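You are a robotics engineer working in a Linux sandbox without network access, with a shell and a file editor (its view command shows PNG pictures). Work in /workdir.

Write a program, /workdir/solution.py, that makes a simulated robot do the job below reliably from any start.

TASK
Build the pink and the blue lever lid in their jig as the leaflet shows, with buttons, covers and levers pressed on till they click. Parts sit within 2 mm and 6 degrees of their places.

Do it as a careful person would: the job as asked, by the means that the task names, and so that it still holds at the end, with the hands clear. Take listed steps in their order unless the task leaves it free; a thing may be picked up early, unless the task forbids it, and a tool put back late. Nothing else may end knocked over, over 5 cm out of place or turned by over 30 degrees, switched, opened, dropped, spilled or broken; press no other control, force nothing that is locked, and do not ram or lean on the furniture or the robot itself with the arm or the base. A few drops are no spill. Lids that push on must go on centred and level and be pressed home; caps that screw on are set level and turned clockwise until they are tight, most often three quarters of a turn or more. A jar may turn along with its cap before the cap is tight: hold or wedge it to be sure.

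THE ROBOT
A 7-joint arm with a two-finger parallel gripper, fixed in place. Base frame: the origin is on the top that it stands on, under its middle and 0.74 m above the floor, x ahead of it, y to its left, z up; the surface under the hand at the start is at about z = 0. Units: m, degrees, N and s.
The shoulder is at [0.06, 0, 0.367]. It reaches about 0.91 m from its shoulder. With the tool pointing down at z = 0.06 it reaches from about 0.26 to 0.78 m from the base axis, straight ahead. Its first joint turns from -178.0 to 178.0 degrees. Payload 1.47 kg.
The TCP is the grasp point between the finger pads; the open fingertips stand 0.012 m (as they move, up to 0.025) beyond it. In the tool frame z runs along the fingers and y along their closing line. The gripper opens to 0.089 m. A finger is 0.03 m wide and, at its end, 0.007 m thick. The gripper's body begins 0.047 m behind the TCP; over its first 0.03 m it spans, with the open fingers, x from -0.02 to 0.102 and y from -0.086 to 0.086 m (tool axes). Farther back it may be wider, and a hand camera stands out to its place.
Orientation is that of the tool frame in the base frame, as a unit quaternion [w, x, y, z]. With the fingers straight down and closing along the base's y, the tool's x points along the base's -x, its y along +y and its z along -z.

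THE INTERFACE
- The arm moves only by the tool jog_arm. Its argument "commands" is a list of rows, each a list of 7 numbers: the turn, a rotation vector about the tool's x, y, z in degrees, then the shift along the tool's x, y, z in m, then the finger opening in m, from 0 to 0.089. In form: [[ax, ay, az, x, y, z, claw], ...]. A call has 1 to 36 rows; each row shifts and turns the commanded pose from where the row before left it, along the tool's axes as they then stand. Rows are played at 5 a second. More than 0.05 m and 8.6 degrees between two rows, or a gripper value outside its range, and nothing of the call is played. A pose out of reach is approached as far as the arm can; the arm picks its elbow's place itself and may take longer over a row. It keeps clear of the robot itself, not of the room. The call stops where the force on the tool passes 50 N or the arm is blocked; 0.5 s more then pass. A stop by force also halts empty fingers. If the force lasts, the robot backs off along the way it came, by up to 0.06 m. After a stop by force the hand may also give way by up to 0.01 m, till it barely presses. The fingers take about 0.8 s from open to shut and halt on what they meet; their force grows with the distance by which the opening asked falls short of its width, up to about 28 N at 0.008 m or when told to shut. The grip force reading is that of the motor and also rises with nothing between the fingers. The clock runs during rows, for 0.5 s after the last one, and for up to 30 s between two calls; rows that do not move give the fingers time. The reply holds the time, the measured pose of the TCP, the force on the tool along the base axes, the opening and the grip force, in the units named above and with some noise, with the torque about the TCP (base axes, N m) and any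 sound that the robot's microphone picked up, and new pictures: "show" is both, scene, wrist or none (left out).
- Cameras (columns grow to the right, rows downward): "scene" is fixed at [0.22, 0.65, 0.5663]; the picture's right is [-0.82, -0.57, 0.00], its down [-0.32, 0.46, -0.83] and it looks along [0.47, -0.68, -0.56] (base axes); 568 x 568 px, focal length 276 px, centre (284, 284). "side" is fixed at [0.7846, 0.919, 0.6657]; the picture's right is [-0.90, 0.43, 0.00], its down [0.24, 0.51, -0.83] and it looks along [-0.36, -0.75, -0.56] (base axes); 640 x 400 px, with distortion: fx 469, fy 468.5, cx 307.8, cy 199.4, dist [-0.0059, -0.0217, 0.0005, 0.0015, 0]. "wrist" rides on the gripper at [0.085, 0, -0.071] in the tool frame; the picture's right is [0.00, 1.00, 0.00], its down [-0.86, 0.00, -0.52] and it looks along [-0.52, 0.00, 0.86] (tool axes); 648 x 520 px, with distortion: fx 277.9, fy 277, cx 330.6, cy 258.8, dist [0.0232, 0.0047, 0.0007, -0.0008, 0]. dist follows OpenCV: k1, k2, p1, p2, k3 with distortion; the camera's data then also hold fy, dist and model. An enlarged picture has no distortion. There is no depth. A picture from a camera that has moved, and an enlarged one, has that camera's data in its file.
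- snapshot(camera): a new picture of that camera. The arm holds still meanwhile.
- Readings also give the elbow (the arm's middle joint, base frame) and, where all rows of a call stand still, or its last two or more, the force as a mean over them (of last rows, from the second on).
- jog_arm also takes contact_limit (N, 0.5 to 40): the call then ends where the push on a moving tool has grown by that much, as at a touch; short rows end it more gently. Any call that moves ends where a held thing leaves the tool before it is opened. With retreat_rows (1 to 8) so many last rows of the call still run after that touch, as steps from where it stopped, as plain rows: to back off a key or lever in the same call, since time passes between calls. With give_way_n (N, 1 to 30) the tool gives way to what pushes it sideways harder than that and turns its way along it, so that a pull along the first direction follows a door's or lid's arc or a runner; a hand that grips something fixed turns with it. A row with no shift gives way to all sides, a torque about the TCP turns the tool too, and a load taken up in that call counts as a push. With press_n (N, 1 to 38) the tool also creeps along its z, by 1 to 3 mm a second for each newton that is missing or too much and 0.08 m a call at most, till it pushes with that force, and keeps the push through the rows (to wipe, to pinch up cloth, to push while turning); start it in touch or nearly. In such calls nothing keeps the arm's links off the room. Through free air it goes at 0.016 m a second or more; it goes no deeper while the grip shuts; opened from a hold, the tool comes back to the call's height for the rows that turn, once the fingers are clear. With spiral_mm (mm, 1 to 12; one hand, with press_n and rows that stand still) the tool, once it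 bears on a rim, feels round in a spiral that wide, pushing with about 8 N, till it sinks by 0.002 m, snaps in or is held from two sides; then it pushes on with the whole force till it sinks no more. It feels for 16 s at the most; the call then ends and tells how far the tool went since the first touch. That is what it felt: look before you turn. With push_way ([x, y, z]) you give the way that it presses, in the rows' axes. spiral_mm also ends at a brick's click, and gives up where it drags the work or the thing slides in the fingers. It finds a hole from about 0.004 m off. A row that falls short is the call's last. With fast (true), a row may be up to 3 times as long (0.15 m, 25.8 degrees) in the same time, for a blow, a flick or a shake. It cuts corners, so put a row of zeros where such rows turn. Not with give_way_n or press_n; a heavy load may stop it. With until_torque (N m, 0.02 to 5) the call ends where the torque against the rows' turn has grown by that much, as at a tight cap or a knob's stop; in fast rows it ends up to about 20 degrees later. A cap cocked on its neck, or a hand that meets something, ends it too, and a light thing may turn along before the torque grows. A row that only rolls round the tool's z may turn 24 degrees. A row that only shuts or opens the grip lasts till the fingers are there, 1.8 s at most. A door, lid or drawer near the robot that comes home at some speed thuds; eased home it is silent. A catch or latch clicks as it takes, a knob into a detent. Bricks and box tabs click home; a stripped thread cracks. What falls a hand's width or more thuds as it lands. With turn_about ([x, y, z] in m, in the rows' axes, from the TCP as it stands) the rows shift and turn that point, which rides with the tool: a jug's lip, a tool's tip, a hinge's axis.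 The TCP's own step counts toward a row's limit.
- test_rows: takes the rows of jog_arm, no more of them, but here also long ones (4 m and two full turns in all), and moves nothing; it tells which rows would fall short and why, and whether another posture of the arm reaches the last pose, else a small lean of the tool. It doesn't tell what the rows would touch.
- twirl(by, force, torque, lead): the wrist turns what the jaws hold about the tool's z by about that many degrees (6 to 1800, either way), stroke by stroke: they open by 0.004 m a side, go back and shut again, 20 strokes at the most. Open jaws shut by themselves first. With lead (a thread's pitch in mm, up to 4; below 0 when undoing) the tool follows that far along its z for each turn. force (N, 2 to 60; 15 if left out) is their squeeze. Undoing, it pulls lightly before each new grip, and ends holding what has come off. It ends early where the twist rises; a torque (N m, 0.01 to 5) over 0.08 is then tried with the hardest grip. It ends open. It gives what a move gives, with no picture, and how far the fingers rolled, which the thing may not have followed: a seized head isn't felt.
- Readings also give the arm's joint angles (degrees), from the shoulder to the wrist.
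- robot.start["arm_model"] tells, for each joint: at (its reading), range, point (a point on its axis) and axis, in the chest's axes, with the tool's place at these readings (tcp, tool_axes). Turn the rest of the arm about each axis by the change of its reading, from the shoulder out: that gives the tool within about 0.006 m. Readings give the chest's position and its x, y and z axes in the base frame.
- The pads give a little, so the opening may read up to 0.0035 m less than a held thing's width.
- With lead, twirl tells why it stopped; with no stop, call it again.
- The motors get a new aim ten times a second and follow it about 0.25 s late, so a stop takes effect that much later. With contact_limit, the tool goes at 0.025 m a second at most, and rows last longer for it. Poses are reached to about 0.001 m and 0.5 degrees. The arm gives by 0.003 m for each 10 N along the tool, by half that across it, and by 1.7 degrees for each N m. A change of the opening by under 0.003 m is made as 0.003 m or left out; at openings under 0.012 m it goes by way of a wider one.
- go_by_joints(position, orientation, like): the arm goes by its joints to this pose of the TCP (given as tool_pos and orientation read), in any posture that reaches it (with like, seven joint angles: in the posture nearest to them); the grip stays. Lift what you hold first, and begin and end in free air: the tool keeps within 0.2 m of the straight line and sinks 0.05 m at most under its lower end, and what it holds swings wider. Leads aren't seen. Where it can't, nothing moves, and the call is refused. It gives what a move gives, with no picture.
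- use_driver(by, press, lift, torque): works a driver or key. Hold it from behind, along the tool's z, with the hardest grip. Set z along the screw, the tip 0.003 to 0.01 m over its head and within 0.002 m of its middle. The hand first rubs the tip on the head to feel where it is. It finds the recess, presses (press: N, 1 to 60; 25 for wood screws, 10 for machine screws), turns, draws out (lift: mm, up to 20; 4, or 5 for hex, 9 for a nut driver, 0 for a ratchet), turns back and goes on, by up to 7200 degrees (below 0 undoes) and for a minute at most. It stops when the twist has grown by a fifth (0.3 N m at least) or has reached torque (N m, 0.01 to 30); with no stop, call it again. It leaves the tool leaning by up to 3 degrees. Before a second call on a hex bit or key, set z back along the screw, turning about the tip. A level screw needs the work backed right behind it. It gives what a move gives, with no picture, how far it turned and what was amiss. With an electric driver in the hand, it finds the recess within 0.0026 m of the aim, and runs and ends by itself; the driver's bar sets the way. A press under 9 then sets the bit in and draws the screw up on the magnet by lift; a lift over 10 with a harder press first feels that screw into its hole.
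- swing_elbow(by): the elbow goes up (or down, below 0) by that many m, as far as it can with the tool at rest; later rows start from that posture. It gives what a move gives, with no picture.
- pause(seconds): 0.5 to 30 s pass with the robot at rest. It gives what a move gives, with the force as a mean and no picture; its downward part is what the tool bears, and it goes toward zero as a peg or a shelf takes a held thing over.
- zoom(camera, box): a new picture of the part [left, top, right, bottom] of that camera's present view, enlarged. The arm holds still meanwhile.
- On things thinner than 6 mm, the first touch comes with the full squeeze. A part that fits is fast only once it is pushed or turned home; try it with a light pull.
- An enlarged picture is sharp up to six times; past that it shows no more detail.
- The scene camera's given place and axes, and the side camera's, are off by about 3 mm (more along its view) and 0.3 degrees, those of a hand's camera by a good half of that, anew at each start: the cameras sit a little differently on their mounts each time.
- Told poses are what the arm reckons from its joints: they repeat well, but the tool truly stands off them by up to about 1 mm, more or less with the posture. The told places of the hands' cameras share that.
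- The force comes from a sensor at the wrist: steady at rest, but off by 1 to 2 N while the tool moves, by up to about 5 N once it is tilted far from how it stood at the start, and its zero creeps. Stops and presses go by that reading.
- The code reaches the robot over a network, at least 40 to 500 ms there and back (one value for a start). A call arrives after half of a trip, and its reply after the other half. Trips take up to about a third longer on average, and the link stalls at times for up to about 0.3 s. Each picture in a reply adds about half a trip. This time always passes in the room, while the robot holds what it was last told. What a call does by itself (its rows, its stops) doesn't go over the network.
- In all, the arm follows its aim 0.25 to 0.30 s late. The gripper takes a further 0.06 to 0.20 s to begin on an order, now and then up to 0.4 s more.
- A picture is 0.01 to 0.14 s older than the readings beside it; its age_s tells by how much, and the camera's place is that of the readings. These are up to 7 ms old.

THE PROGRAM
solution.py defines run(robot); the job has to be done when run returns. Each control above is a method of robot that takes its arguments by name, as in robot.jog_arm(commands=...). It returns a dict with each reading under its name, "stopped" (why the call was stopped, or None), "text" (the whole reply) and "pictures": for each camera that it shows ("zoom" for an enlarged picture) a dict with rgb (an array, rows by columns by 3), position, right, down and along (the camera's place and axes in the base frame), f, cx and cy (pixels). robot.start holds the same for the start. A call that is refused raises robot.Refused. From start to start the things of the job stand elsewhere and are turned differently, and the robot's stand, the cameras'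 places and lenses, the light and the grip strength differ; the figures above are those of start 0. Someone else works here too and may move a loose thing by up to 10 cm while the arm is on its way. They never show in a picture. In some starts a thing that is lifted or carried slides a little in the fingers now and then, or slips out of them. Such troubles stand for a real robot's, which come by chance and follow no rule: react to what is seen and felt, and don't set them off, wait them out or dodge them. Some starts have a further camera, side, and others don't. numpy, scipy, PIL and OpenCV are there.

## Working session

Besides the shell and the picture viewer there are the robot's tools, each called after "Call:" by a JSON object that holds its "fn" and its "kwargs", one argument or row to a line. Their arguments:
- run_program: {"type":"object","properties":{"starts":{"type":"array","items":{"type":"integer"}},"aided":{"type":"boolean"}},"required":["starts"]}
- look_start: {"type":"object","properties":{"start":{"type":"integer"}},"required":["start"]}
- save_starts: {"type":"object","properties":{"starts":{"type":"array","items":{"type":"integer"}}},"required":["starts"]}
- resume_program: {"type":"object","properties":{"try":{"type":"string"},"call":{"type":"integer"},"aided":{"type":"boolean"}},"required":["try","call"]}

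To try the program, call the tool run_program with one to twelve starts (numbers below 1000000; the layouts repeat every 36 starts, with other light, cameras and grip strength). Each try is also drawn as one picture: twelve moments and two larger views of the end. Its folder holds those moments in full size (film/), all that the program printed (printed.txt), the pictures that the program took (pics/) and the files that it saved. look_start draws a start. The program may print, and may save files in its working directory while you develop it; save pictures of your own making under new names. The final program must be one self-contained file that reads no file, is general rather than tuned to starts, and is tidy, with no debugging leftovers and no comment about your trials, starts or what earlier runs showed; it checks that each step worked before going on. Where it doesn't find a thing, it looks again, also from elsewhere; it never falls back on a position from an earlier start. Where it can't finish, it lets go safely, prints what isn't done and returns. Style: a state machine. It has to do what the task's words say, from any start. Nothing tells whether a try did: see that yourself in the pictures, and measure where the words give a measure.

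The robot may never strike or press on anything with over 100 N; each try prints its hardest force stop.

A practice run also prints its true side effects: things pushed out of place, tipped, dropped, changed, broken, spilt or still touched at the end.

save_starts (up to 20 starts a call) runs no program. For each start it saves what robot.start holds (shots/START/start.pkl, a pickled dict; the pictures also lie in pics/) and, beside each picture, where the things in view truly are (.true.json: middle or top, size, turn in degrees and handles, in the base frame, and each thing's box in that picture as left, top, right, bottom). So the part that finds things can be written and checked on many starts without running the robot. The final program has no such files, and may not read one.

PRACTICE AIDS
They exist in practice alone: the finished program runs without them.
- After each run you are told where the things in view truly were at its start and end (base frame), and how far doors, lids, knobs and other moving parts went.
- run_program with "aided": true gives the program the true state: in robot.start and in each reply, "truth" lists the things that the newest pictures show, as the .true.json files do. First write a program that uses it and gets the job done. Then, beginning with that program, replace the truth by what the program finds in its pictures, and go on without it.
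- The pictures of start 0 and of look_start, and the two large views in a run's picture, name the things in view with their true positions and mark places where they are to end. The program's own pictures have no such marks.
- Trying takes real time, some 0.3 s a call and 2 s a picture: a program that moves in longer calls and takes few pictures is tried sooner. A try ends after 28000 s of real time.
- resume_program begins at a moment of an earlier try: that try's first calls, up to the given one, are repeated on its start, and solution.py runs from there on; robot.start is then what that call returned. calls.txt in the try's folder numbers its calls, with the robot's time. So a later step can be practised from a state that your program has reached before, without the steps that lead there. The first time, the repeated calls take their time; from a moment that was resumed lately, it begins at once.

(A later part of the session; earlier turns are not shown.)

```bash
cd /workdir/dev; cat src/b_things.py src/f_moving.py
```

```text
def label_marks(x):
    corners = [(x - 25, 39, 12.2), (x + 25, 39, 12.2), (x + 25, 53, 12.2), (x - 25, 53, 12.2)]
    return strokes(zip(corners, np.roll(corners, 1, 0)), 3)


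def nest_pieces(x):
    return [Round(36, 11, 26, x=x), Round(26.2, 20, 60, x=x, cut=True), Round(26.2, 24.5, 26, 27.7, x=x, cut=True),
            Round(18.2, 12, 60, x=x, cut=True), Round(18.2, 19, 20, 19.2, x=x, cut=True)]


JIG = Shape([box((-99, 99), (-44, 54), (0, 12)), box((-123, 123), (-12, 12), (0, 4)),
             *nest_pieces(55), *nest_pieces(-55)], 3, np.vstack([label_marks(55), label_marks(-55)]))

VALVE = Shape([Round(17.5, 0, 3.3), Round(3.5, 3.3, 45), Round(3.5, 45, 46, 2.5)])
SEAL = Shape([Round(17, 0, 3), Round(7, 3, 11), Round(3.9, 0, 11, cut=True)])
STOPPER = Shape([Round(24, 0, 3.5, 25.5), Round(25.5, 3.5, 23), Round(25.5, 23, 24, 24.5),
                 Round(22.4, 13.3, 60, cut=True), Round(14, 0, 1.8, 13.6, cut=True),
                 Round(13.6, 1.8, 11.7, 3.9, cut=True), Round(3.9, 0, 13.3, cut=True)], 2)
BUTTON = Shape([Round(7, 0, 10), Round(7, 10, 11, 2), Round(3.7, 0, 8, cut=True), Round(4.4, 0, 0.7, 3.7, cut=True)], 1,
               Round(7, 7.75, 8.05).edges(1.5))
COVER = Shape([Round(30, 0, 26.8), Prism([(14.4, -7.6), (29, -7.6), (33.9, 0), (29, 7.6), (14.4, 7.6)], 18, 26.8),
               Round(30, 0, 18), box((-29, 14.4), (-7.6, 7.6), (18, 26.8), cut=True),
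               box((-31, -28), (-7.6, 7.6), (18, 28), cut=True), Round(9, 14, 18, cut=True),
               Round(22.4, 0, 14, cut=True), Round(26.7, 0, 4.6, 26, cut=True)], 2)
SLOT_ENDS = Shape([box((-40, 40), (-7, 7), (17, 28)), box((-12, 12), (-8, 8), (16, 29), cut=True)])
LEVER = Shape([box((-12.5, 33), (-7, 7), (0.4, 3.6)), box((29.2, 33), (-7, 7), (-5, 0.4)),
               Prism([(-12.5, -8.9), (-12.5, 8.9), (-28.4, 8.9), (-31.5, 7.6), (-32.8, 4.5), (-32.8, -4.5),
                      (-31.5, -7.6), (-28.4, -8.9)], 0.7, 8.5)])
SPRING = Shape([Round(5.8, 0, 15.7), Round(4.7, 0, 15.7, cut=True)], 0.8)
TURNS = np.linspace(0, 6, 150)
COIL = 5.1 * compass(360 * TURNS) + np.outer(np.interp(TURNS, (0, 1, 5, 6), (0.4, 1.65, 14.55, 15.8)), Z)
REST = Shape([box((-24.7, 24.7), (-15.5, 15.5), (0, 4)), box((-24.7, 24.7), (-4.7, 4.7), (4, 17.5))], 2)
LEAFLET = Shape([Prism([(-56, 264), (92, 0), (95, 0), (-54, 266)], -210, 210, frame(turn=np.full(3, 120 / np.sqrt(3)))),
                 box((-210, 210), (-97, 93), (0, 2))], 10)
WALLS = Shape([box((-900, 900), (-300, -105), (0, 1200)), box((-900, -650), (-105, 1200), (0, 1200)),
               box((650, 900), (-105, 1200), (0, 1200))])
BENCH = box((-620, 620), (-85, 660), (-10, 10))
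MID_BENCH = box((-540, 540), (-20, 560), (-10, 10))
TABLE = Shape([box((-1500, 1500), (-1500, 1500), (-100, 0))])
POLE = Shape([Round(32, 100, 1000)], 10)
STAND = Shape([box((-138, 139), (-131, 217), (69, 103)), Round(110, 0, 69), Round(63, 103, 290, x=60),
               Round(100, 290, 440, x=60)], 10)


@dataclass(eq=False)
class Kind:
    """A kind of thing: its colours, and the turns from upright in which it can lie on the bench."""
    name: str
    shape: Shape
    colours: tuple
    lies: tuple = ((0, 0, 0),)
    is_round: bool = True

    @property
    def rolls(self):
        return self.is_round and any(0 < lie[1] < 180 for lie in self.lies)


KINDS = {kind.name: kind for kind in (
    Kind("valve", VALVE, ("pale",), ((0, 0, 0), (0, 108, 0))),
    Kind("seal", SEAL, ("orange",), ((0, 0, 0), (0, 90, 0), (0, 180, 0))),
    Kind("stopper", STOPPER, ("pink", "blue"), ((0, 0, 0), (0, 90, 0), (0, 180, 0))),
    Kind("spring", SPRING, ("wire",), ((0, 0, 0), (0, 90, 0))),
    Kind("button", BUTTON, ("red",), ((0, 0, 0), (0, 90, 0), (0, 180, 0))),
    Kind("cover", COVER, ("pink", "blue"), ((0, 0, 0), (0, -90, 0), (0, 180, 0)), False),
    Kind("lever", LEVER, ("pale",), ((0, -5, 0), (90, 0, 0), (-90, 0, 0), (179.7, 0, -10)), False),
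    Kind("rest", REST, ("black",), is_round=False))}
JIG_KIND = Kind("jig", JIG, ("grey",), is_round=False)


@dataclass(eq=False)
class Thing:
    """Something in the room. The margin is the distance to keep from it, the weight how well it was seen.

    Its rivals are other ways to lie that fit the picture nearly as well.
    """
    name: str
    shape: Shape
    pose: np.ndarray
    margin: float = 1.5
    colour: str = ""
    weight: float = 0
    examined: bool = False
    tints: list = field(default_factory=list)
    rivals: list = field(default_factory=list)

    @property
    def middle(self):
        return moved(self.pose, self.shape.middle)

    @property
    def corners(self):
        return moved(self.pose, self.shape.corners)

    def stands_over(self, point):
        footprint = cv2.convexHull(np.float32(self.corners[:, :2]))
        return cv2.pointPolygonTest(footprint, (float(point[0]), float(point[1])), True) > -3

    def overlaps(self, other):
        """Whether two sightings cannot both be true; a part may well lie on a rest."""
        alike = (self.name == "rest") == (other.name == "rest")
        return alike and (self.stands_over(other.middle) or other.stands_over(self.middle))


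def fingertip(gap):
    """How far the fingertips stand beyond the TCP at this opening."""
    return 12 + 55 * (np.sqrt(1 - (0.6448 - (89 - gap) / 110) ** 2) - 0.7644)


def hand_boxes(gap):
    """The hand as ranges of x, y and z in the tool's axes: first the two blades, then the rest."""
    half, tip = gap / 2, fingertip(gap)
    fingers = [((-x, x), sorted((side * (half + inner), side * (half + outer))), (tip - back, tip - front))
               for x, inner, outer, front, back in ((15, 0, 7, 0, 42), (9, 7, 12.5, 14, 42), (15, 3, 17, 42, 56),
                                                    (17, 3, 32, 55, 72))
               for side in (1, -1)]
    reach = 50 + 0.41 * gap
    return fingers + [((-21, 21), (-reach, reach), (-80, -47)), ((-38, 38), (-55, 55), (-150, -80)),
                      ((62, 104), (-22, 22), (-102, -52)), ((38, 80), (-15, 15), (-150, -95)),
                      ((-78, -38), (-28, 28), (-155, -85))]


@lru_cache(None)
def hand_shape(gap):
    return Shape([box(*ranges) for ranges in hand_boxes(gap)[:9]], 5)


@lru_cache(None)
def hand_balls(gap):
    """Rows of (x, y, z, radius) that cover the hand's surface."""
    rows = []
    for number, ranges in enumerate(hand_boxes(gap)):
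        step, radius = (5, 0) if number < 4 else (9, 1.5) if number < 8 else (18, 4)
        grid = np.array(list(product(*(np.linspace(a, b, int(np.ceil((b - a) / step)) + 1) for a, b in ranges))))
        skin = grid[box(*ranges).distance(grid) > -0.01]
        rows.append(np.c_[skin, np.full(len(skin), radius)])
    return np.vstack(rows)
# ------------------------------------------------------------------ moving

class Trouble(Exception):
    """A step did not go as it should."""


class NoWay(Trouble):
    """There is no free way to a pose; nothing has moved."""


class Room:
    """The things that are known to be there: those that stay, and those that lie loose on the bench."""

    def __init__(self):
        self.table = Thing("table", TABLE, SAME, 0)
        self.stand = Thing("stand", STAND, SAME, 4)
        self.fixed = [self.table, self.stand, Thing("pole", POLE, frame((-100, 163, 0)), 5)]
        self.loose = []

    def named(self, name):
        return [thing for thing in self.loose if thing.name == name]

    def screens(self, *but):
        return [thing for thing in self.fixed if thing not in but and thing.name not in ("table", "walls")]

    def clearance(self, balls, but=()):
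        """How far the balls are from the things, beyond their margins; 40 at most."""
        points, radii = balls[:, :3], balls[:, 3]
        middle = points.mean(0)
        reach = (norm(points - middle, axis=1) + radii).max()
        least = 40
        for thing in self.fixed + self.loose:
            limit = thing.shape.radius + thing.margin + least
            if thing not in but and norm(thing.middle - middle) < limit + reach:
                local = moved(inverse(thing.pose), points)
                near = thing.shape.bounds.distance(local) - radii < thing.margin + least
                if near.any():
                    least = min(least, (thing.shape.distance(local[near]) - radii[near]).min() - thing.margin)
        return least


class Pilot:
    """Plans and makes the moves that keep clear of the room. The load is a thing whose pose is that in the hand."""
    TOP = 330

    def __init__(self, arm, room):
        self.arm, self.room = arm, room
        self.load = None

    def hand_clearance(self, pose, gap, but=(), load=None):
        balls = hand_balls(round(gap))
        if load:
            balls = np.vstack([balls, np.c_[load.corners, np.zeros(len(load.shape.corners))]])
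        return self.room.clearance(np.c_[moved(pose, balls[:, :3]), balls[:, 3]], but)

    def arm_clearance(self, joints):
        return self.room.clearance(self.arm.chain.balls(joints), [self.room.stand])

    def reaches(self, *poses):
        postures = (self.arm.chain.plain(pose) for pose in poses)
        return all(joints is not None and abs(joints[6]) < 162 and self.arm_clearance(joints) > 3
                   for joints in postures)

    def passable(self, postures, gap, berth):
        """Whether the way is free; toward its ends the hand may come closer to things than the berth."""
        least = min(0, self.arm_clearance(postures[0]) - 3)
        if any(self.arm_clearance(joints) < least for joints in postures):
            return False
        poses = [self.arm.chain.forward(joints)[0] for joints in postures]
        gone = np.r_[0, np.cumsum(norm(np.diff(place_of(np.array(poses)), axis=0), axis=1))]
        first, last = (self.hand_clearance(pose, gap, load=self.load) - 1.5 for pose in (poses[0], poses[-1]))
        needs = np.minimum(berth, np.minimum(first + 0.1 * gone, last + 0.1 * (gone[-1] - gone)))
        return all(self.hand_clearance(pose, gap, load=self.load) >= need for pose, need in zip(poses, needs))

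    def route(self, goal, gap):
        """The lowest way to the goal, as poses that lead up, postures that lead across and poses that lead down."""
        chain, aim = self.arm.chain, self.arm.aim
        ends, step = (polar(aim), polar(goal)), 20 if self.load else 36
        if (abs(ends[1] - ends[0]) < [10, 120, 120, 20, 20, 45]).all():
            postures = chain.follow([aim, *line(aim, goal, 12)], self.arm.joints)
            if postures and self.passable(postures, gap, 12):
                return line(aim, goal, step), [], []
        level = max(ends[0][2], ends[1][2], 75)
        heights = [*sorted({min(level + rise, max(level, self.TOP)) for rise in (0, 30, 70, 130, 330)}), 150]
        rings = (0, 999), (300, 580), (390, 400), (280, 290)
        for berth, height, ring, leaning in product((12, 2), heights, rings, (True, False)):
            first, last = (from_polar(azimuth, np.clip(radius, *ring), height, *np.array(lean) * leaning, spin)
                           for azimuth, radius, _, *lean, spin in ends)
            up = chain.follow([aim, *sweep(aim, first, 18)], self.arm.joints)
            posture = chain.plain(last) if up else None
            down = posture is not None and chain.follow(sweep(last, goal, 18), posture)
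            for stops in chain.crossings(up[-1], posture) if down else ():
                if self.passable(up + between(*stops) + down, gap, berth):
                    return sweep(aim, first, step), stops[1:], sweep(last, goal, step)
        raise NoWay("there is no free way for the arm")

    def travel(self, goal, claw=None):
        """Goes to the goal, with the fingers at this opening."""
        arm = self.arm
        up, across, down = self.route(goal, max(arm.gap, claw or 0))
        up = [] if claw in (None, arm.claw) and agree(arm.aim, up[-1], 1, 1) else up
        arrived = arm.play(up, claw) and all(arm.take_posture(joints) for joints in across)
        if not (arrived and (agree(arm.aim, goal, 1, 1) or arm.play(down))):
            raise Trouble(f"a move ended early ({arm.stopped})")
        arm.trim()

    def try_travel(self, goal, claw=None):
        """Goes to the goal if there is a way, and tells whether there was."""
        try:
            if not self.reaches(goal):
                return False
            self.travel(goal, claw)
        except NoWay:
            return False
        return True


class Eye:
    """The hand's camera."""

    def __init__(self, robot, arm):
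        self.robot, self.arm = robot, arm
        self.plain = View(robot.start["pictures"]["wrist"])
        self.mount = inverse(arm.pose) @ self.plain.pose

    def preview(self, pose):
        """The plain view's geometry with the hand in this pose."""
        self.plain.pose = pose @ self.mount
        return self.plain

    def take(self, window):
        """An enlarged picture of the window, taken at rest."""
        self.arm.rest()
        picture = self.robot.zoom(camera="wrist", box=[int(side) for side in window])["pictures"]["zoom"]
        hand = Thing("hand", hand_shape(round(self.arm.gap)), self.arm.pose)
        view = View(picture, self.arm.pose @ self.mount, [hand])
        keep(view, self.arm)  #dbg
        return view

    def look(self, points):
        """A picture that just holds the points."""
        plain = self.preview(self.arm.pose)
        pixels = plain.project(points.reshape(-1, 3))
        size = plain.size * np.clip((np.ptp(pixels, axis=0) / plain.size).max(), 1 / 6, 0.98)
        corner = np.clip((pixels.min(0) + pixels.max(0) - size) / 2, 1, plain.size - size - 1)
        return self.take([*corner, *(corner + size)])

    def look_round(self, place, radius):
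        return self.look(place + radius * compass(np.arange(0, 360, 30)))
```

```bash
cd /workdir/dev; cat lg.sh; cat src/g_scouting.py; grep -E "STATE|TROUBLE|jig |grasped|insert|seated|base |held " ../runs/060_start83/log.txt | cut -c1-150 | head -90
```

```text
#!/bin/bash
# lg.sh run from to [width]
grep -v '^   t' /workdir/runs/$1/log.txt | awk -v a="$2" -v b="$3" '$0~a{f=1} $0~b{if(f&&n++>0||f&&$0!~a)exit} f' | sed -e 's/  */ /g' -e 's/\[ /[/g' | awk '/^ view/{v=$2;next} {if(v){printf "v%s ",v;v=""} print}' | cut -c1-${4:-170}
# ---------------------------------------------------------------- scouting

Outlook = namedtuple("Outlook", "pose window shown")
SURE = 0.5  # the weight from which a sighting is trusted


class Scout:
    """Looks over the bench and keeps the room's list of loose things up to date."""
    WINDOWS = {300: (168, 20, 492, 280), 210: (116, 2, 544, 345)}  # by the hand's height

    def __init__(self, pilot, eye, leaflet):
        self.pilot, self.room, self.eye, self.leaflet = pilot, pilot.room, eye, leaflet
        self.kinds = [JIG_KIND]
        grid = moved(leaflet.pose, np.array(list(product(range(-570, 571, 30), range(-70, 651, 30), [0]))))
        free = (LEAFLET.distance(moved(inverse(leaflet.pose), grid)) > 12) & (STAND.distance(grid + 85 * Z) > 0)
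        self.spots = grid[free & (norm(grid - PIVOT, axis=1) < 850)]
        self.safe_spots = self.spots[MID_BENCH.distance(moved(inverse(leaflet.pose), self.spots)) < 0]
        self.outlooks = list(self.find_outlooks())

    def find_outlooks(self):
        azimuths = heading_of(self.spots.mean(0) - PIVOT) + np.arange(-105, 106, 15)
        for azimuth, radius, height, spin in product(azimuths, (230, 300, 380, 470, 560, 650), self.WINDOWS,
                                                     (0, -80, 80, -150, 150)):
            pose, window = from_polar(azimuth, radius, height, 0, 0, spin), self.WINDOWS[height]
            view = self.eye.preview(pose)
            pixels = view.project(self.spots)
            shown = ((pixels > np.add(window[:2], 14)) & (pixels < (window[2] - 14, min(window[3] - 14, 290)))).all(1)
            if shown.any() and self.pilot.hand_clearance(pose, OPEN) > 12:
                shown[shown] = view.shows(self.spots[shown] + 4 * Z, self.room.screens())
                yield Outlook(pose, window, shown)

    def search(self, found=None, focus=None):
        """Looks from one outlook after another, first round the focus, till found() holds, and tells whether it does.

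        With nothing to be found, it looks till it has covered the bench.
        """
        weights = np.ones(len(self.spots))
        if focus is not None:
            weights = 0.03 + np.exp(-norm((self.spots - focus)[:, :2], axis=1) / 90)
        for thing in self.room.loose:  # so that what is seen now counts for more
            thing.weight = min(thing.weight, 1)
        outlooks, pictures, checked = list(self.outlooks), 0, []
        while outlooks and pictures < 24:
            here = polar(self.pilot.arm.aim)
            ways = np.array([polar(outlook.pose) for outlook in outlooks]) - here
            efforts = 1 + 0.01 * abs(ways[:, 0]) + 0.001 * abs(ways[:, 5])
            gains = np.array([weights[outlook.shown].sum() for outlook in outlooks])
            if found() if found else gains.max() < 20:
                break
            outlook = outlooks.pop((gains / efforts).argmax())
            if not self.pilot.try_travel(outlook.pose, OPEN):
                continue
            pictures += 1
            _, doubts = self.register(self.eye.take(outlook.window))
            weights[outlook.shown] *= 0.02
            for doubt in doubts[:3]:
                known = any(thing.stands_over(doubt) and thing.weight > SURE for thing in self.room.loose)
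                if not (known or found and found()) and sum(norm(doubt - place) < 25 for place in checked) < 2:
                    checked.append(doubt)
                    self.register(self.eye.look_round(doubt, 40 + max(kind.shape.radius for kind in self.kinds)))
        return found and found()

    def visit(self, part):
        """Goes to a near outlook that shows as much as may be of the part against the bench."""
        def drawback(pose):
            view = self.eye.preview(pose)
            behind = moved(inverse(self.leaflet.pose), view.on_level(view.project(points), 0))
            shown = view.shows(points, self.room.screens()) & (BENCH.distance(behind) < 0)
            return norm(view.eye - part.middle) - 600 * shown.mean()
        points = moved(part.pose, part.shape.bounds.corners) + 8 * CUBE * (1, 1, 0)
        near = norm(self.spots - part.middle, axis=1).argsort()[:4]
        poses = [outlook.pose for outlook in self.outlooks if outlook.shown[near].any()]
        if not any(self.pilot.try_travel(pose, OPEN) for pose in sorted(poses, key=drawback)):
            self.room.loose.remove(part)
            raise NoWay("there is no place to look at it from")

    def register(self, view):
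        """Takes in what the view shows; gives the things seen and the doubtful places."""
        leaflet, spread = self.leaflet, (7, 5, 0, 0, 0, 0.8)
        found = fit(LEAFLET, leaflet.pose, [view.stencil], spread, self.room.screens(leaflet), axes=leaflet.pose)
        if found.seen * view.bench_scale > 300 and found.support > 0.55:
            leaflet.pose, leaflet.margin = found.pose, 2.5
        screens = self.room.screens()
        clear = bench_pixels(view, screens, leaflet.pose)
        things, doubts = sightings(view, self.kinds, screens, clear)
        known = [old for old in self.room.loose if not self.is_gone(old, view, clear)]
        fresh = []
        for thing in things:
            same = [old for old in known if old.overlaps(thing)]
            if thing.name == "cover" and tilt_of(thing.pose) < 40:
                thing.pose = pointed(thing, view)
            if thing.name == "lever":
                thing.tints = [tint_of(view, thing), *(tint for old in same for tint in old.tints)]
            if all(thing.weight > 0.7 * old.weight for old in same):
                known = [old for old in known if old not in same]
                fresh.append(thing)
        self.room.loose = known + fresh
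        note('  seen', *(f'{t.name} {t.colour} {show(t.pose)} {t.info} w{t.weight:.1f}{"" if t in fresh else " (old)"};' for t in things), 'doubts', *(d[:2].round() for d in doubts))  #dbg
        return things, doubts

    def examine(self, part):
        """The part as a close look from here shows it, or None."""
        self.room.loose.remove(part)
        view = self.eye.look_round(part.middle, part.shape.radius + 38)
        things = [thing for thing in self.register(view)[0] if thing in self.room.loose
                  and (thing.name, thing.colour) == (part.name, part.colour)]
        found = min(things, key=lambda thing: norm(thing.middle - part.middle), default=None) or self.follow(part, view)
        if found:
            found.examined, found.weight = True, max(found.weight, 1)
            found.tints += part.tints * found.stands_over(part.middle)
            if found.overlaps(part) and abs(tilt_of(found.pose) - tilt_of(part.pose)) > 45:
                found.rivals.append(lying(part.shape, turn_of(part.pose), 0, found.middle))
            if found.name == "lever" or found.rivals or abs(tilt_of(found.pose) - 90) < 5:
                self.look_again(found, view)
        return found

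    def follow(self, part, view):
        """The part where its edges show near its last place, though its colour does not; or None."""
        found = fit(part.shape, part.pose, [view], (2, 2, 0, 0, 0, 3), self.room.screens())
        note('  follow', show(found.pose), '%.2f' % found.support)  #dbg
        part = replace(part, pose=found.pose, tints=[], rivals=[])
        mistaken = [thing for thing in self.room.loose if thing.overlaps(part)]
        if found.support < (0.45 if mistaken else 0.35):
            return None
        self.room.loose = [part, *(thing for thing in self.room.loose if thing not in mistaken)]
        return part

    def look_again(self, part, view):
        """Settles with a second view, from the side, how a part lies."""
        start, is_lever = self.pilot.arm.aim, part.name == "lever"
        across = unit(np.cross(part.pose[:3, 0], Z)) if is_lever else start[:3, 1]
        poses = [frame(across * side + Z * rise) @ start for rise in (10, 40) for side in (70, -70, 45, -45)]
        poses = [pose for pose in poses if self.eye.preview(pose).frames(part.corners).all()]
        if any(self.pilot.hand_clearance(pose, self.pilot.arm.gap) > 10 and self.pilot.try_travel(pose)
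               for pose in poses):
            views = [view, self.eye.look_round(part.middle, part.shape.radius + 25)]
            if part.name == "spring":
                part.pose = fit_spring(part, views, self.room.screens(), self.leaflet.pose)
            else:
                part.pose = (fit_lever if is_lever else fit_lie)(part, views, self.room.screens())
            self.pilot.travel(start)

    @staticmethod
    def is_gone(thing, view, clear):
        """Whether the view shows bare bench where the thing was."""
        if not view.frames(thing.corners).all():
            return False
        pixels = view.silhouette([thing])
        return clear[pixels].mean() > 0.7 and view.covered[pixels & clear].mean() < 0.15
STATE find_bench valve pink 0 s call 0
STATE find_jig valve pink 7 s call 0
  seen jig grey [340.9  99.8   0.    0.    0.   44.9] (19774, 0.95, 1.0, 0.61) w1.6; doubts
jig [337.8 103.3   0.    0.    0.   45. ] 0.5882715661983083 0.45086735 [ 2.4  0.  -1.6  0.1  0.1  0. ]
STATE survey valve pink 29 s call 15
STATE choose valve pink 270 s call 69
STATE approach valve pink 270 s call 69
STATE grasp valve pink 284 s call 77
grasped 6.8 [ 0.9  0.2  0.4 -0.2  0.  -0. ]
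STATE carry valve pink 291 s call 81
STATE line_up valve pink 293 s call 83
held [ 0.5 -0.2  0. ] [-0.2  0.2  0. ] 0.56
base jig [0.3 0.4 0. ] [0. 0. 0.] 0.49
STATE insert valve pink 295 s call 85
insert 0 height 11.6 off [ 0.3  0.  -0.4  0.1  0.1 70. ]
STATE release valve pink 301 s call 91
seated [ 0.3 -0.1  0.1 -0.2  0.1 -0. ] 0.68 231
STATE next_step valve pink 304 s call 95
STATE choose valve blue 304 s call 95
STATE approach valve blue 304 s call 95
STATE grasp valve blue 308 s call 100
grasped 6.8 [0.4 0.7 0.1 0.  0.3 0.1]
STATE carry valve blue 312 s call 103
STATE line_up valve blue 315 s call 105
held [-0.1 -0.2  0.3] [-0.1  0.4  0. ] 0.56
base jig [ 0.2 -0.2  0. ] [0. 0. 0.] 0.49
STATE insert valve blue 316 s call 107
insert 0 height 10.5 off [-0.2  0.3 -1.5  0.1  0.1 10.2]
STATE release valve blue 323 s call 111
seated [ 0.2  0.4 -0.1 -0.1  0.2  0. ] 0.67 223
STATE next_step valve blue 326 s call 115
STATE choose seal pink 326 s call 115
STATE approach seal pink 326 s call 115
STATE grasp seal pink 332 s call 120
grasped 14.1 [ 0.2 -0.7 -0.9  0.1 -0.   0.3]
STATE carry seal pink 337 s call 124
STATE line_up seal pink 340 s call 126
held [0.3 0.1 0.2] [ 0.1  0.8 -0. ] 0.47
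base valve [-0.1  0.2  0. ] [ 0.  0. -0.] 0.63
STATE insert seal pink 341 s call 128
insert 0 height 16.6 off [-0.3 -0.5  0.3 -0.2 -0.2 69.9]
STATE release seal pink 347 s call 130
seated [-0.5 -0.9  0.1 -0.1  0.  -0. ] 0.69 240
STATE next_step seal pink 350 s call 134
STATE choose seal blue 350 s call 134
STATE approach seal blue 350 s call 134
STATE grasp seal blue 357 s call 143
TROUBLE the fingers met something on their way down 
STATE recover seal blue 360 s call 146
STATE choose seal blue 360 s call 147
STATE approach seal blue 361 s call 147
STATE grasp seal blue 365 s call 154
TROUBLE the fingers met something on their way down 
STATE recover seal blue 368 s call 157
STATE choose seal blue 369 s call 158
STATE approach seal blue 370 s call 158
STATE grasp seal blue 375 s call 165
TROUBLE the fingers met something on their way down 
STATE recover seal blue 378 s call 167
STATE choose seal blue 379 s call 168
STATE approach seal blue 380 s call 168
STATE grasp seal blue 386 s call 175
TROUBLE the fingers met something on their way down 
STATE recover seal blue 389 s call 177
STATE choose seal blue 389 s call 178
STATE approach seal blue 390 s call 178
STATE grasp seal blue 395 s call 185
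TROUBLE the fingers met something on their way down 
STATE recover seal blue 398 s call 187
STATE choose seal blue 399 s call 188
STATE approach seal blue 399 s call 188
STATE grasp seal blue 406 s call 196
TROUBLE the fingers met something on their way down 
STATE recover seal blue 410 s call 199
STATE choose seal blue 410 s call 200
STATE approach seal blue 411 s call 200
STATE grasp seal blue 418 s call 207
TROUBLE the fingers met something on their way down 
STATE give_up seal blue 422 s call 209
```

```bash
cd /workdir/dev; cat src/e_finding.py | sed -n 150,264p; grep -n "def fit" -A42 src/c_vision.py | head -120
```

```text
def explain(patch, kinds, screens):
    """The thing that accounts best for the patch, or None."""
    view, ranked = patch.view, [(0, None)]
    guesses = [(kind, *guess) for kind in kinds for guess in patch.guesses(kind)]
    most = max([1, *(matches[0].area for *_, matches in guesses if matches[0].share > 0.3)])
    for kind, colour, evidence, matches in guesses:
        least, share = max(0.75 * most, 0.8 * matches[0].area, 1), 0.22 if kind.name == "spring" else 0.35
        matches = [match for match in matches if match.area > least and match.share > share - 0.05]
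        matches.sort(key=lambda match: -support_of(kind.shape, match.pose, view, screens, 1.2))
        for match in matches[:1 if kind.is_round else 3]:
            found, match = patch.refined(kind, match, evidence, screens)
            if match.share > share and found.support > (0.3 if kind.name == "lever" else 0.15):
                weight = min(view.scale(patch.place), 4) * match.shown ** 3
                merit = match.area / most + found.support + 0.12 * (tilt_of(found.pose) < 40)
                ranked.append((merit, Thing(kind.name, kind.shape, found.pose, colour=colour, weight=weight)))
                ranked[-1][1].info = (round(match.area), round(float(match.share), 2), round(float(match.shown), 2), round(float(found.support), 2))  #dbg
    top, best = max(ranked, key=lambda pair: pair[0])
    for merit, thing in ranked[1:]:
        if thing.name == best.name and abs(tilt_of(thing.pose) - tilt_of(best.pose)) > 45 and merit > top - 0.3:
            best.rivals.append(thing.pose)
    return best


def bench_pixels(view, screens, bench):
    """The pixels that look at the bench top past the screens, and not too flatly."""
    places = view.on_level(np.stack(np.meshgrid(*map(np.arange, view.size)), -1), 0)
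    on_bench = BENCH.distance(moved(inverse(bench), places)) < 0
    steep = norm(places - view.eye, axis=-1) < 3 * view.eye[2]
    hidden = cv2.dilate(np.uint8(view.silhouette([*view.screens, *screens], 1.5)), disc(1.5 * view.bench_scale))
    return on_bench & steep & (hidden == 0)


def sightings(view, kinds, screens, clear):
    """The things of these kinds that lie in the clear pixels, and the places of doubtful spots."""
    scale = view.bench_scale
    left = cv2.morphologyEx(np.uint8((view.covered > 0.5) & clear), cv2.MORPH_CLOSE, disc(scale))
    radii = [kind.shape.radius for kind in kinds]
    things, doubts = [], []
    while True:
        left = cv2.morphologyEx(left, cv2.MORPH_OPEN, disc(1.3 * scale))
        count, labels, stats, _ = cv2.connectedComponentsWithStats(left)
        if count < 2 or stats[1:, 4].max() < (0.8 * min(radii) * scale) ** 2:
            return things, doubts
        spot = labels == 1 + stats[1:, 4].argmax()
        patch = Patch(view, spot, clear, 1.5 * max(radii))
        thing = explain(patch, kinds, [*screens, *things])
        taken = view.silhouette([thing], 1) if thing else spot
        if not (taken & spot).any():
            thing, taken = None, spot
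        if thing and view.frames(thing.corners).mean() > 0.9:
            things.append(thing)
        else:
            doubts.append(thing.middle if thing else patch.place)
        clear = clear & ~taken
        left[taken] = 0


def fit_held(part, view, hand, pivot):
    """Where a held part is: as it was taken, or else slid down between the fingers."""
    axes, turn = turned(Z, heading_of(hand[:3, 1]) - 90), 0.7 * (not KINDS[part.name].is_round)
    sag = 1 if np.ptp(part.shape.corners[:, 1]) > 40 else 0  # only a wide part's size tells its height well
    found = fit(part.shape, part.pose, [view], (0.4, 0.4, sag, 0.5, 2, turn), axes=axes, pivot=pivot)
    for drop in (3, 8, 13, 18):
        if found.support < 0.42:
            lower = raised(part.pose, -drop)
            slid = fit(part.shape, lower, [view], (0.4, 0.4, 2.5, 0.5, 5, turn), axes=axes, pivot=pivot)
            found = slid if slid.support > found.support + 0.07 else found
    return found


def fit_lie(part, views, screens):
    """How a part lies: as it seemed to, like one of its rivals or end for end, whichever explains most edges."""
    poses = [part.pose, *part.rivals]
    poses += [end_for_end(part.shape, pose) for pose in poses if abs(tilt_of(pose) - 90) < 5]
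    fits = [fit(part.shape, pose, views, (1.5, 1.5, 0, 0, 0, 8), screens) for pose in poses]
    note('  lies', *(f'{show(f.pose)} {f.support:.2f} {(f.support - 0.3) * f.seen:.0f};' for f in fits))  #dbg
    return max(fits, key=lambda found: (found.support - 0.3) * found.seen).pose


def fit_spring(spring, views, screens, bench):
    """How a spring stands or lies; in one view alone, the two can look much the same."""
    fits = [coil_fits(view, spring.middle, bench_pixels(view, screens, bench)) for view in views]
    note('  coil', *(f'{show(a.pose)} {a.support:.2f} {b.support:.2f};' for a, b in (max(list(zip(*fits))[k], key=lambda p: p[0].support + p[1].support) for k in (slice(12), slice(12, None)))))  #dbg
    return max(zip(*fits), key=lambda pair: pair[0].support + pair[1].support)[0].pose


def fit_lever(lever, views, screens):
    """How a lever lies: on any of its faces, flat on the bench or else propped up on something."""
    heading, ray = heading_of(lever.pose[:3, 0]), views[0].eye - lever.middle
    ranked = []
    for turn, rise in product(KINDS["lever"].lies, (0, 6, 13)):
        height = moved(lying(LEVER, turn, 0, 0 * Z), LEVER.middle)[2] + rise
        pose = raised(lying(LEVER, turn, heading, lever.middle + ray / ray[2] * (height - lever.middle[2])), rise)
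        spread = (3, 3, 3, 6, 8, 3) if rise else (3, 3, 0.4, 0.5, 0.5, 3)
        found = fit(LEVER, pose, views, spread, screens, axes=turned(Z, heading))
        sunk = max(0, -1.5 - moved(found.pose, LEVER.corners)[:, 2].min())
        ranked.append((found.support + 0.04 * (not rise) - 0.05 * sunk, found.pose))
    note('  stereo', *(f'{show(p)} {s:.2f};' for s, p in sorted(ranked, key=lambda pair: -pair[0])[:1]), np.round([100 * s for s, p in ranked]))  #dbg
    return max(ranked, key=lambda pair: pair[0])[1]


def label_contrast(jig, views):
    """By how much the label at the jig's +x is redder than the other one."""
    lines = [moved(jig, spaced((x - 23, 46, 12), (x + 23, 46, 12), 2)) for x in (55, -55)]
    pink, blue = (np.median([cv2.remap(view.tones[..., 0], np.float32([view.project(line)]), None, cv2.INTER_LINEAR)
                             for view in views]) for line in lines)
    return pink - blue


def tint_of(view, thing):
    """How bright and creamy a pale thing looks against the bench."""
    _, bright, blue = np.median(view.contrasts[view.silhouette([thing])], 0)
    return bright - 10 * blue
175:def fit(shape, pose, views, spread, screens=(), axes=SAME, pivot=None, mount_spread=(0,) * 6):
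176-    """Moves a shape till its edges lie on those in the views.
177-
178-    The spread says how far off the pose may be: three shifts along the axes, and three turns about
179-    them through the pivot. With a mount_spread the views' common camera mount is corrected as well.
180-    The support is the share of the visible edges that were found.
181-    """
182-    spreads = np.array([*spread, *mount_spread], float)
183-    free = spreads > 0
184-    pivot = shape.middle if pivot is None else pivot
185-    basis = axes[:3, :3]
186-    total = np.zeros(free.sum())
187-    random = np.random.default_rng(0)
188-    support = seen = 0
189-    for scatter, starts in ((1, 60), (0.4, 20), (0.1, 1), (0.03, 1)):
190-        origin = moved(pose, pivot)
191-        gathered = []
192-        for view in views:
193-            points, normals = sight_lines(view, shape, pose, screens)
194-            if len(points) < 5:
195-                continue
196-            pixels, scale = view.project(points), view.scale(points)
197-            slant = -((pixels - view.centre) * normals).sum(1) / view.focal
198-            camera = view.pose[:3, :3]
199-            pull = np.c_[normals, slant] @ camera.T
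200-            effect = np.c_[pull @ basis, np.radians(np.cross(points - origin, pull)) @ basis,
201-                           -pull @ camera, -np.radians(np.cross(points - view.eye, pull)) @ camera]
202-            effect = effect[:, free] * spreads[free]
203-            blur = max(0.2, 0.8 / np.median(scale))
204-            reach = 2.2 * scatter * np.percentile(norm(effect, axis=1), 90) + 4 * blur
205-            offsets, weights = view.edges_near(pixels, normals, reach * np.median(scale))
206-            gathered.append((effect, offsets / scale[:, None], weights, np.full(len(points), blur)))
207-        if not gathered:
208-            return Fit(pose, 0, 0)
209-        effect, offsets, weights, blur = (np.concatenate(column) for column in zip(*gathered))
210-        tries = scatter * random.normal(size=(starts, len(total))) * (np.arange(starts) > 0)[:, None]
211-        step, support = settle(effect, offsets, weights, blur, tries, total, scatter)
212-        seen = len(effect) * shape.step
213-        total += step
214-        change = np.zeros(12)
215-        change[free] = step * spreads[free]
216-        pose = frame(origin + basis @ change[:3], basis @ change[3:6]) @ frame(-origin) @ pose
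217-        for view in views:
```

```bash
cd /workdir/dev; ./lg.sh 060_start88 'STATE choose cover pink' 'ZZZ' 150 | grep -v seen | head -120
```

```text
STATE choose cover pink 547 s call 280
plan cover [454.7 425.9 -0. 0. 0. 123.4] [47.2 580.6 30.8 -0. -0. 56.3] open 74 cost 0.0 True
STATE approach cover pink 547 s call 280
plan cover [455. 426.5 0. 0. 0. 123.6] [47.2 581.3 30.8 -0. -0. 56.4] open 74 cost 0.0 True
STATE grasp cover pink 552 s call 285
grasped 59.8 [-0.1 -0.5 -0.5 0. -0. 0.2]
STATE carry cover pink 557 s call 288
STATE line_up cover pink 568 s call 291
v50 held [-0.1 0.2 4. ] [-0. 0.9 0.8] 0.45
base stopper [-1.2 -1. 0. ] [0. 0. 0.] 0.55
STATE insert cover pink 570 s call 293
insert 0 height 40.0 off [0.4 0.8 1.5 -0.1 -0.1 0.1]
STATE release cover pink 576 s call 295
v51 seated [-0.1 -0.3 0.6 0.1 -0. -0.6] 0.60 572
STATE press cover pink 581 s call 299
pressed 1 force 21.5 [0.9 0. -0.6]
STATE next_step cover pink 602 s call 312
STATE choose cover blue 602 s call 312
plan cover [315.1 -47.9 -0. 0. 0. 149.3] [-10.6 259.5 30.8 -0. -0. 9.9] open 74 cost 0.0 True
STATE approach cover blue 602 s call 312
plan cover [314.9 -48.2 0. 0. 0. 149.4] [-10.7 259.4 30.8 -0. -0. 10.1] open 74 cost 0.0 True
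STATE grasp cover blue 607 s call 317
grasped 59.8 [0.3 -0.5 -0.6 0. 0. -0. ]
STATE carry cover blue 613 s call 320
STATE line_up cover blue 622 s call 323
v53 held [-0.6 0.3 -2.5] [0.2 2.8 0.7] 0.43
base stopper [-0.5 0.2 0. ] [0. 0. -0.] 0.59
STATE insert cover blue 624 s call 325
insert 0 height 39.8 off [0.3 0.4 1.3 0.1 -0. 0.2]
STATE release cover blue 631 s call 328
v54 seated [0.7 -0.1 0.5 0. -0.1 -0.9] 0.60 432
STATE press cover blue 634 s call 332
pressed 1 force 20.5 [0.1 0.1 -0.8]
STATE next_step cover blue 653 s call 344
STATE choose lever pink 653 s call 344
STATE inspect lever pink 653 s call 344
v56  stereo [228.8 114.1 10.2 9.4 0.3 -110.4] 0.68; [40. 68. 68. 22. 13. 27. 21. 26. 26. 36. 52. 52.]
STATE choose lever pink 663 s call 352
plan lever [584.6 440.3 -3.7 -1.5 -7. -14. ] [41.9 669.2 27. 0. -0. 124. ] open 31.8 cost 1.8 True
STATE approach lever pink 663 s call 352
v58  stereo [582.8 440. 2.8 -0.8 -4.7 -13.5] 0.63; [63. 61. 47. 20. 16. 20. 18. 19. 19. 46. 41. 34.]
plan lever [582.8 440. 2.8 -0.8 -4.7 -13.5] [42. 667.5 27.9 0. -0. 124.5] open 31.8 cost 1.1 True
STATE grasp lever pink 674 s call 361
grasped 18.0 [-0.1 0.7 0.5 -0. -0.1 -0.1]
STATE carry lever pink 678 s call 365
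STATE line_up lever pink 682 s call 367
v59 held [-0.3 0.2 0.1] [-0.1 -0.1 0.5] 0.53
base cover [-0.2 0.2 0. ] [0. 0. -0.5] 0.54
STATE insert lever pink 684 s call 369
hook at 2.9 [-1.2 0.3 3.9]
insert 0 height 65.2 off [-1.4 0. 4. 0. -0.1 -0.1]
STATE carry lever pink 700 s call 378
STATE line_up lever pink 701 s call 379
v60 held [-0. -0. -0.] [0. -0.1 -0.3] 0.52
base cover [0.3 -0.1 0. ] [0. 0. -1.8] 0.55
STATE insert lever pink 703 s call 381
hook at 5.2 [-0.4 0.1 6.2]
insert 1 height 71.7 off [0.3 0.1 10.5 0.1 8.1 0.1]
STATE carry lever pink 714 s call 388
STATE line_up lever pink 715 s call 389
v61 held [0.2 0.2 0. ] [-0. 2.7 -0.1] 0.57
base cover [0.6 -0. 0. ] [0. 0. 0.3] 0.55
STATE insert lever pink 717 s call 391
hook at 8.6 [-0.8 -0.7 9.6]
insert 2 height 74.9 off [-0.1 -0.6 13.7 0.1 7.7 -0.1]
STATE carry lever pink 724 s call 398
STATE line_up lever pink 725 s call 399
v62 held [0.1 0.1 -0.1] [0.1 -0.1 0.1] 0.58
base cover [-0.7 -0.3 0. ] [0. 0. -0.4] 0.54
STATE insert lever pink 727 s call 401
hook at 8.7 [-0.2 -0. 9.7]
insert 3 height 75.3 off [0.5 -0.1 14.1 0.1 8.3 0.2]
STATE carry lever pink 731 s call 405
STATE line_up lever pink 733 s call 406
v63 held [0.1 0. -0.1] [-0. -0.3 0.1] 0.58
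base cover [0.6 0.3 0. ] [0. 0. -0.] 0.54
STATE insert lever pink 735 s call 408
hook at 0.3 [-0.5 0.6 1.3]
insert 4 height 62.3 off [-0.6 0.8 1.1 0. 0.1 -0.1]
STATE release lever pink 747 s call 413
v64 seated [-1.2 -0.3 -0.3 0. -5.8 0.8] 0.51 249
STATE press lever pink 750 s call 417
pressed 1 force 28.3 [0.3 0.5 -1.1]
STATE next_step lever pink 780 s call 433
STATE choose lever blue 780 s call 433
plan lever [228.8 114.1 10.2 9.4 0.3 -110.4] [31.8 193. 37. -8.5 11.1 37.4] open 28 cost 18.9 False
STATE approach lever blue 781 s call 433
v66  stereo [229.3 114.4 10. 8.9 1.3 -110.4] 0.68; [35. 68. 68. 19. 21. 18. 15. 21. 16. 26. 47. 42.]
plan lever [229.3 114.4 10. 8.9 1.3 -110.4] [31.8 193.6 36.8 -8.5 11.1 37.4] open 28 cost 18.9 False
STATE grasp lever blue 795 s call 446
grasped 13.899999999999999 [-0.8 -0.5 0.3 -0. -0.1 0. ]
STATE set_down lever blue 799 s call 449
 way Turnover(lean=np.float64(-21.040406057918776), roll=0, tilt=0, cost=0)
v68  stereo [243.5 262.6 2.9 -1.6 -4.7 -34.6] 0.69; [69. 66. 66. 26. 32. 32. 27. 29. 28. 55. 54. 53.]
STATE choose lever blue 814 s call 463
plan lever [243.5 262.6 2.9 -1.6 -4.7 -34.6] [59.9 321.4 27.9 -0. -0. 85.4] open 31.8 cost 1.7 True
STATE approach lever blue 814 s call 463
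v70  stereo [243.7 262.9 3. -1.4 -4.8 -34.6] 0.70; [70. 66. 66. 15. 19. 19. 20. 13. 20. 45. 44. 42.]
plan lever [243.7 262.9 3. -1.4 -4.8 -34.6] [59.9 321.8 28. -0. -0. 85.5] open 31.8 cost 1.0 True
STATE grasp lever blue 823 s call 472
grasped 18.0 [-0. -0.2 0.2 0. 0.1 0.1]
STATE carry lever blue 828 s call 475
STATE line_up lever blue 830 s call 477
v71 held [-0. 0.2 -0. ] [-0. 0.2 -0.4] 0.55
base cover [-0.1 0.6 0. ] [0. 0. -0.] 0.55
STATE insert lever blue 832 s call 479
hook at 8.1 [-1.1 -0.4 9.1]
insert 0 height 74.5 off [-0.3 -0.4 13.3 -0.1 8. -0. ]
STATE carry lever blue 835 s call 482
STATE line_up lever blue 836 s call 483
v72 held [0.2 0.2 0. ] [0. -1.3 0.6] 0.59
base cover [0.6 -0.3 0. ] [0. 0. -0.2] 0.55
STATE insert lever blue 838 s call 485
hook at 4.0 [0.3 0.1 5. ]
insert 1 height 70.4 off [1. 0.1 9.2 -0.1 7.9 0. ]
STATE carry lever blue 844 s call 488
STATE line_up lever blue 845 s call 489
v73 held [0.2 0.2 0.1] [0.1 2.6 0.3] 0.58
base cover [-0.9 -0.2 0. ] [0. 0. 8.] 0.53
STATE insert lever blue 846 s call 491
```

```bash
cd /workdir/dev; ./lg.sh 060_start88 'STATE choose cover pink' 'ZZZ' 150 | grep -v seen | tail -n +120 | head -60; for r in ../runs/040_* ../runs/043_* ../runs/058_* ../runs/060_*; do echo -n "$(basename $r): "; grep -E "^hook at" $r/log.txt | awk '{printf "%s ", $3}'; echo -n " | "; grep -E "^last .* cover" $r/log.txt | sed 's/\].*//' | awk '{printf "%s ", $NF}'; echo; done
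```

```text
STATE insert lever blue 846 s call 491
hook at 9.4 [-0.8 0.1 10.4]
insert 2 height 75.7 off [-0.1 0.2 14.5 -0.1 7.7 -0.2]
STATE carry lever blue 850 s call 495
STATE line_up lever blue 852 s call 496
v74 held [-0.1 -0. 0.1] [0.1 -0.2 -0. ] 0.58
base cover [0.2 0.2 0. ] [0. 0. 0.2] 0.55
STATE insert lever blue 854 s call 498
hook at 8.6 [0.6 0.3 9.6]
insert 3 height 75.0 off [1.3 0.3 13.8 -0.1 7.8 0.1]
STATE carry lever blue 860 s call 505
STATE line_up lever blue 861 s call 506
v75 held [-0. 0. 0.1] [0.1 -1.8 0.1] 0.59
base cover [-0.1 -0.5 0. ] [0. 0. -0.] 0.54
STATE insert lever blue 862 s call 508
hook at 0.7 [-0.5 0.8 1.7]
insert 4 height 62.5 off [-0.5 0.7 1.3 -0.3 0.1 -0.1]
STATE release lever blue 873 s call 512
v76 seated [0.3 0.8 -0.3 0. -0.9 -0.2] 0.60 235
STATE press lever blue 876 s call 516
pressed 1 force 24.8 [0.5 0.9 -1.1]
STATE next_step lever blue 900 s call 528
STATE finish 900 s call 528
v78 last pink cover [-0.6 -0.8 38.5 0. 0. -3.2] 0.58
last pink lever [-20.8 -0.3 61.2 0. 0. -3.1] 0.48
last blue cover [-0.7 0.1 38.5 0. 0. 8.3] 0.59
last blue lever [-20. -2.4 61.2 0. 0. 7.1] 0.56
040_start47: 0.5 0.8  | 
040_start48: 3.9 8.6 7.0 -0.4 0.3  | 
040_start49: 8.1 0.5 8.9 8.3 0.3  | 
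040_start50: 0.7 -0.2  | 
040_start51: 8.1 7.9 0.8 8.3 8.4 0.3  | 
040_start52: 0.9 0.8  | 
040_start53: 8.9 8.9 0.9 0.0  | 
040_start54: 8.9 9.0 1.0 0.6  | 
040_start55: 0.5 0.2  | 
040_start56: 0.1 0.3  | 
040_start57: 8.4 8.4 1.0 -0.2  | 
040_start58: 8.3 0.5 0.3  | 
043_start59: 8.6 0.6 -0.5  | 2.1 0.4 
043_start60: 0.5 0.4  | 0.3 1.3 
043_start61: 0.4 1.4  | -0.2 0.5 
043_start62: 9.0 0.8 -0.7  | 0.4 -0.5 
043_start63: 7.9 -0.0 0.7  | 0.6 0.3 
043_start64: 7.3 7.1 -0.2 9.1 9.0 1.0  | -1.6 -2.4 
043_start65: 0.1 0.1  | 0.1 1.6 
043_start66: 0.6 8.6 8.9 11.3 1.2  | -0.3 1.5 
043_start67: 7.8 7.9 8.3 0.3 0.4  | 0.5 1.1 
043_start68:  | 
043_start69: 0.4 0.8  | -1.1 1. 
043_start70: 8.5 8.5 8.4 0.5 1.2  | -0.8 -0.4 
058_start71: 0.5 0.1  | -1.9 1. 
058_start72: 8.6 8.8 9.3 1.5 1.2  | -2. -0.6 
058_start73: 0.4 1.2  | -0.8 1.3 
058_start74: 9.0 1.1 5.7 4.6 3.9 3.3  | -1.5 0.4 
058_start75: 8.8 1.3 1.0  | 0.3 1. 
058_start76: 0.3 0.2  | -1.1 0.9 
058_start77: 8.8 8.4 0.6 7.5 7.4 -0.6  | 1.1 0.2 
058_start78: 8.4 0.8 9.5 9.9 1.2  | -0.9 0.1 
058_start79: 0.7 9.4 8.6 0.4  | 0.1 -1.3 
058_start80: 8.7 0.7 0.0  | -1.7 1.3 
058_start81: 0.7 9.2 9.1 9.0 1.0  | 0.9 2.2 
058_start82:  | 
060_start83:  | 
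060_start84: 0.8 0.3  | -2. 0.7 
060_start85: 0.9 7.7 0.2  | 0.4 1.5 
060_start86: 0.2 6.9 0.2  | -0.9 -2.3 
060_start87: 1.1 0.4  | -2.2 1.2 
060_start88: 2.9 5.2 8.6 8.7 0.3 8.1 4.0 9.4 8.6 0.7  | -3.2 8.3 
060_start89: 9.0 0.7 9.2 0.9  | -0.6 0.8 
060_start90: 0.7 0.8  | -1.3 0.6 
060_start91: 0.5 0.1  | 0.2 1.8 
060_start92: 8.4 0.5 0.9  | -0.6 0.5 
060_start93: 7.7 0.4 -0.4  | 0. 1.3 
060_start94: 0.7 -0.2  | 0.6 0.8 
```

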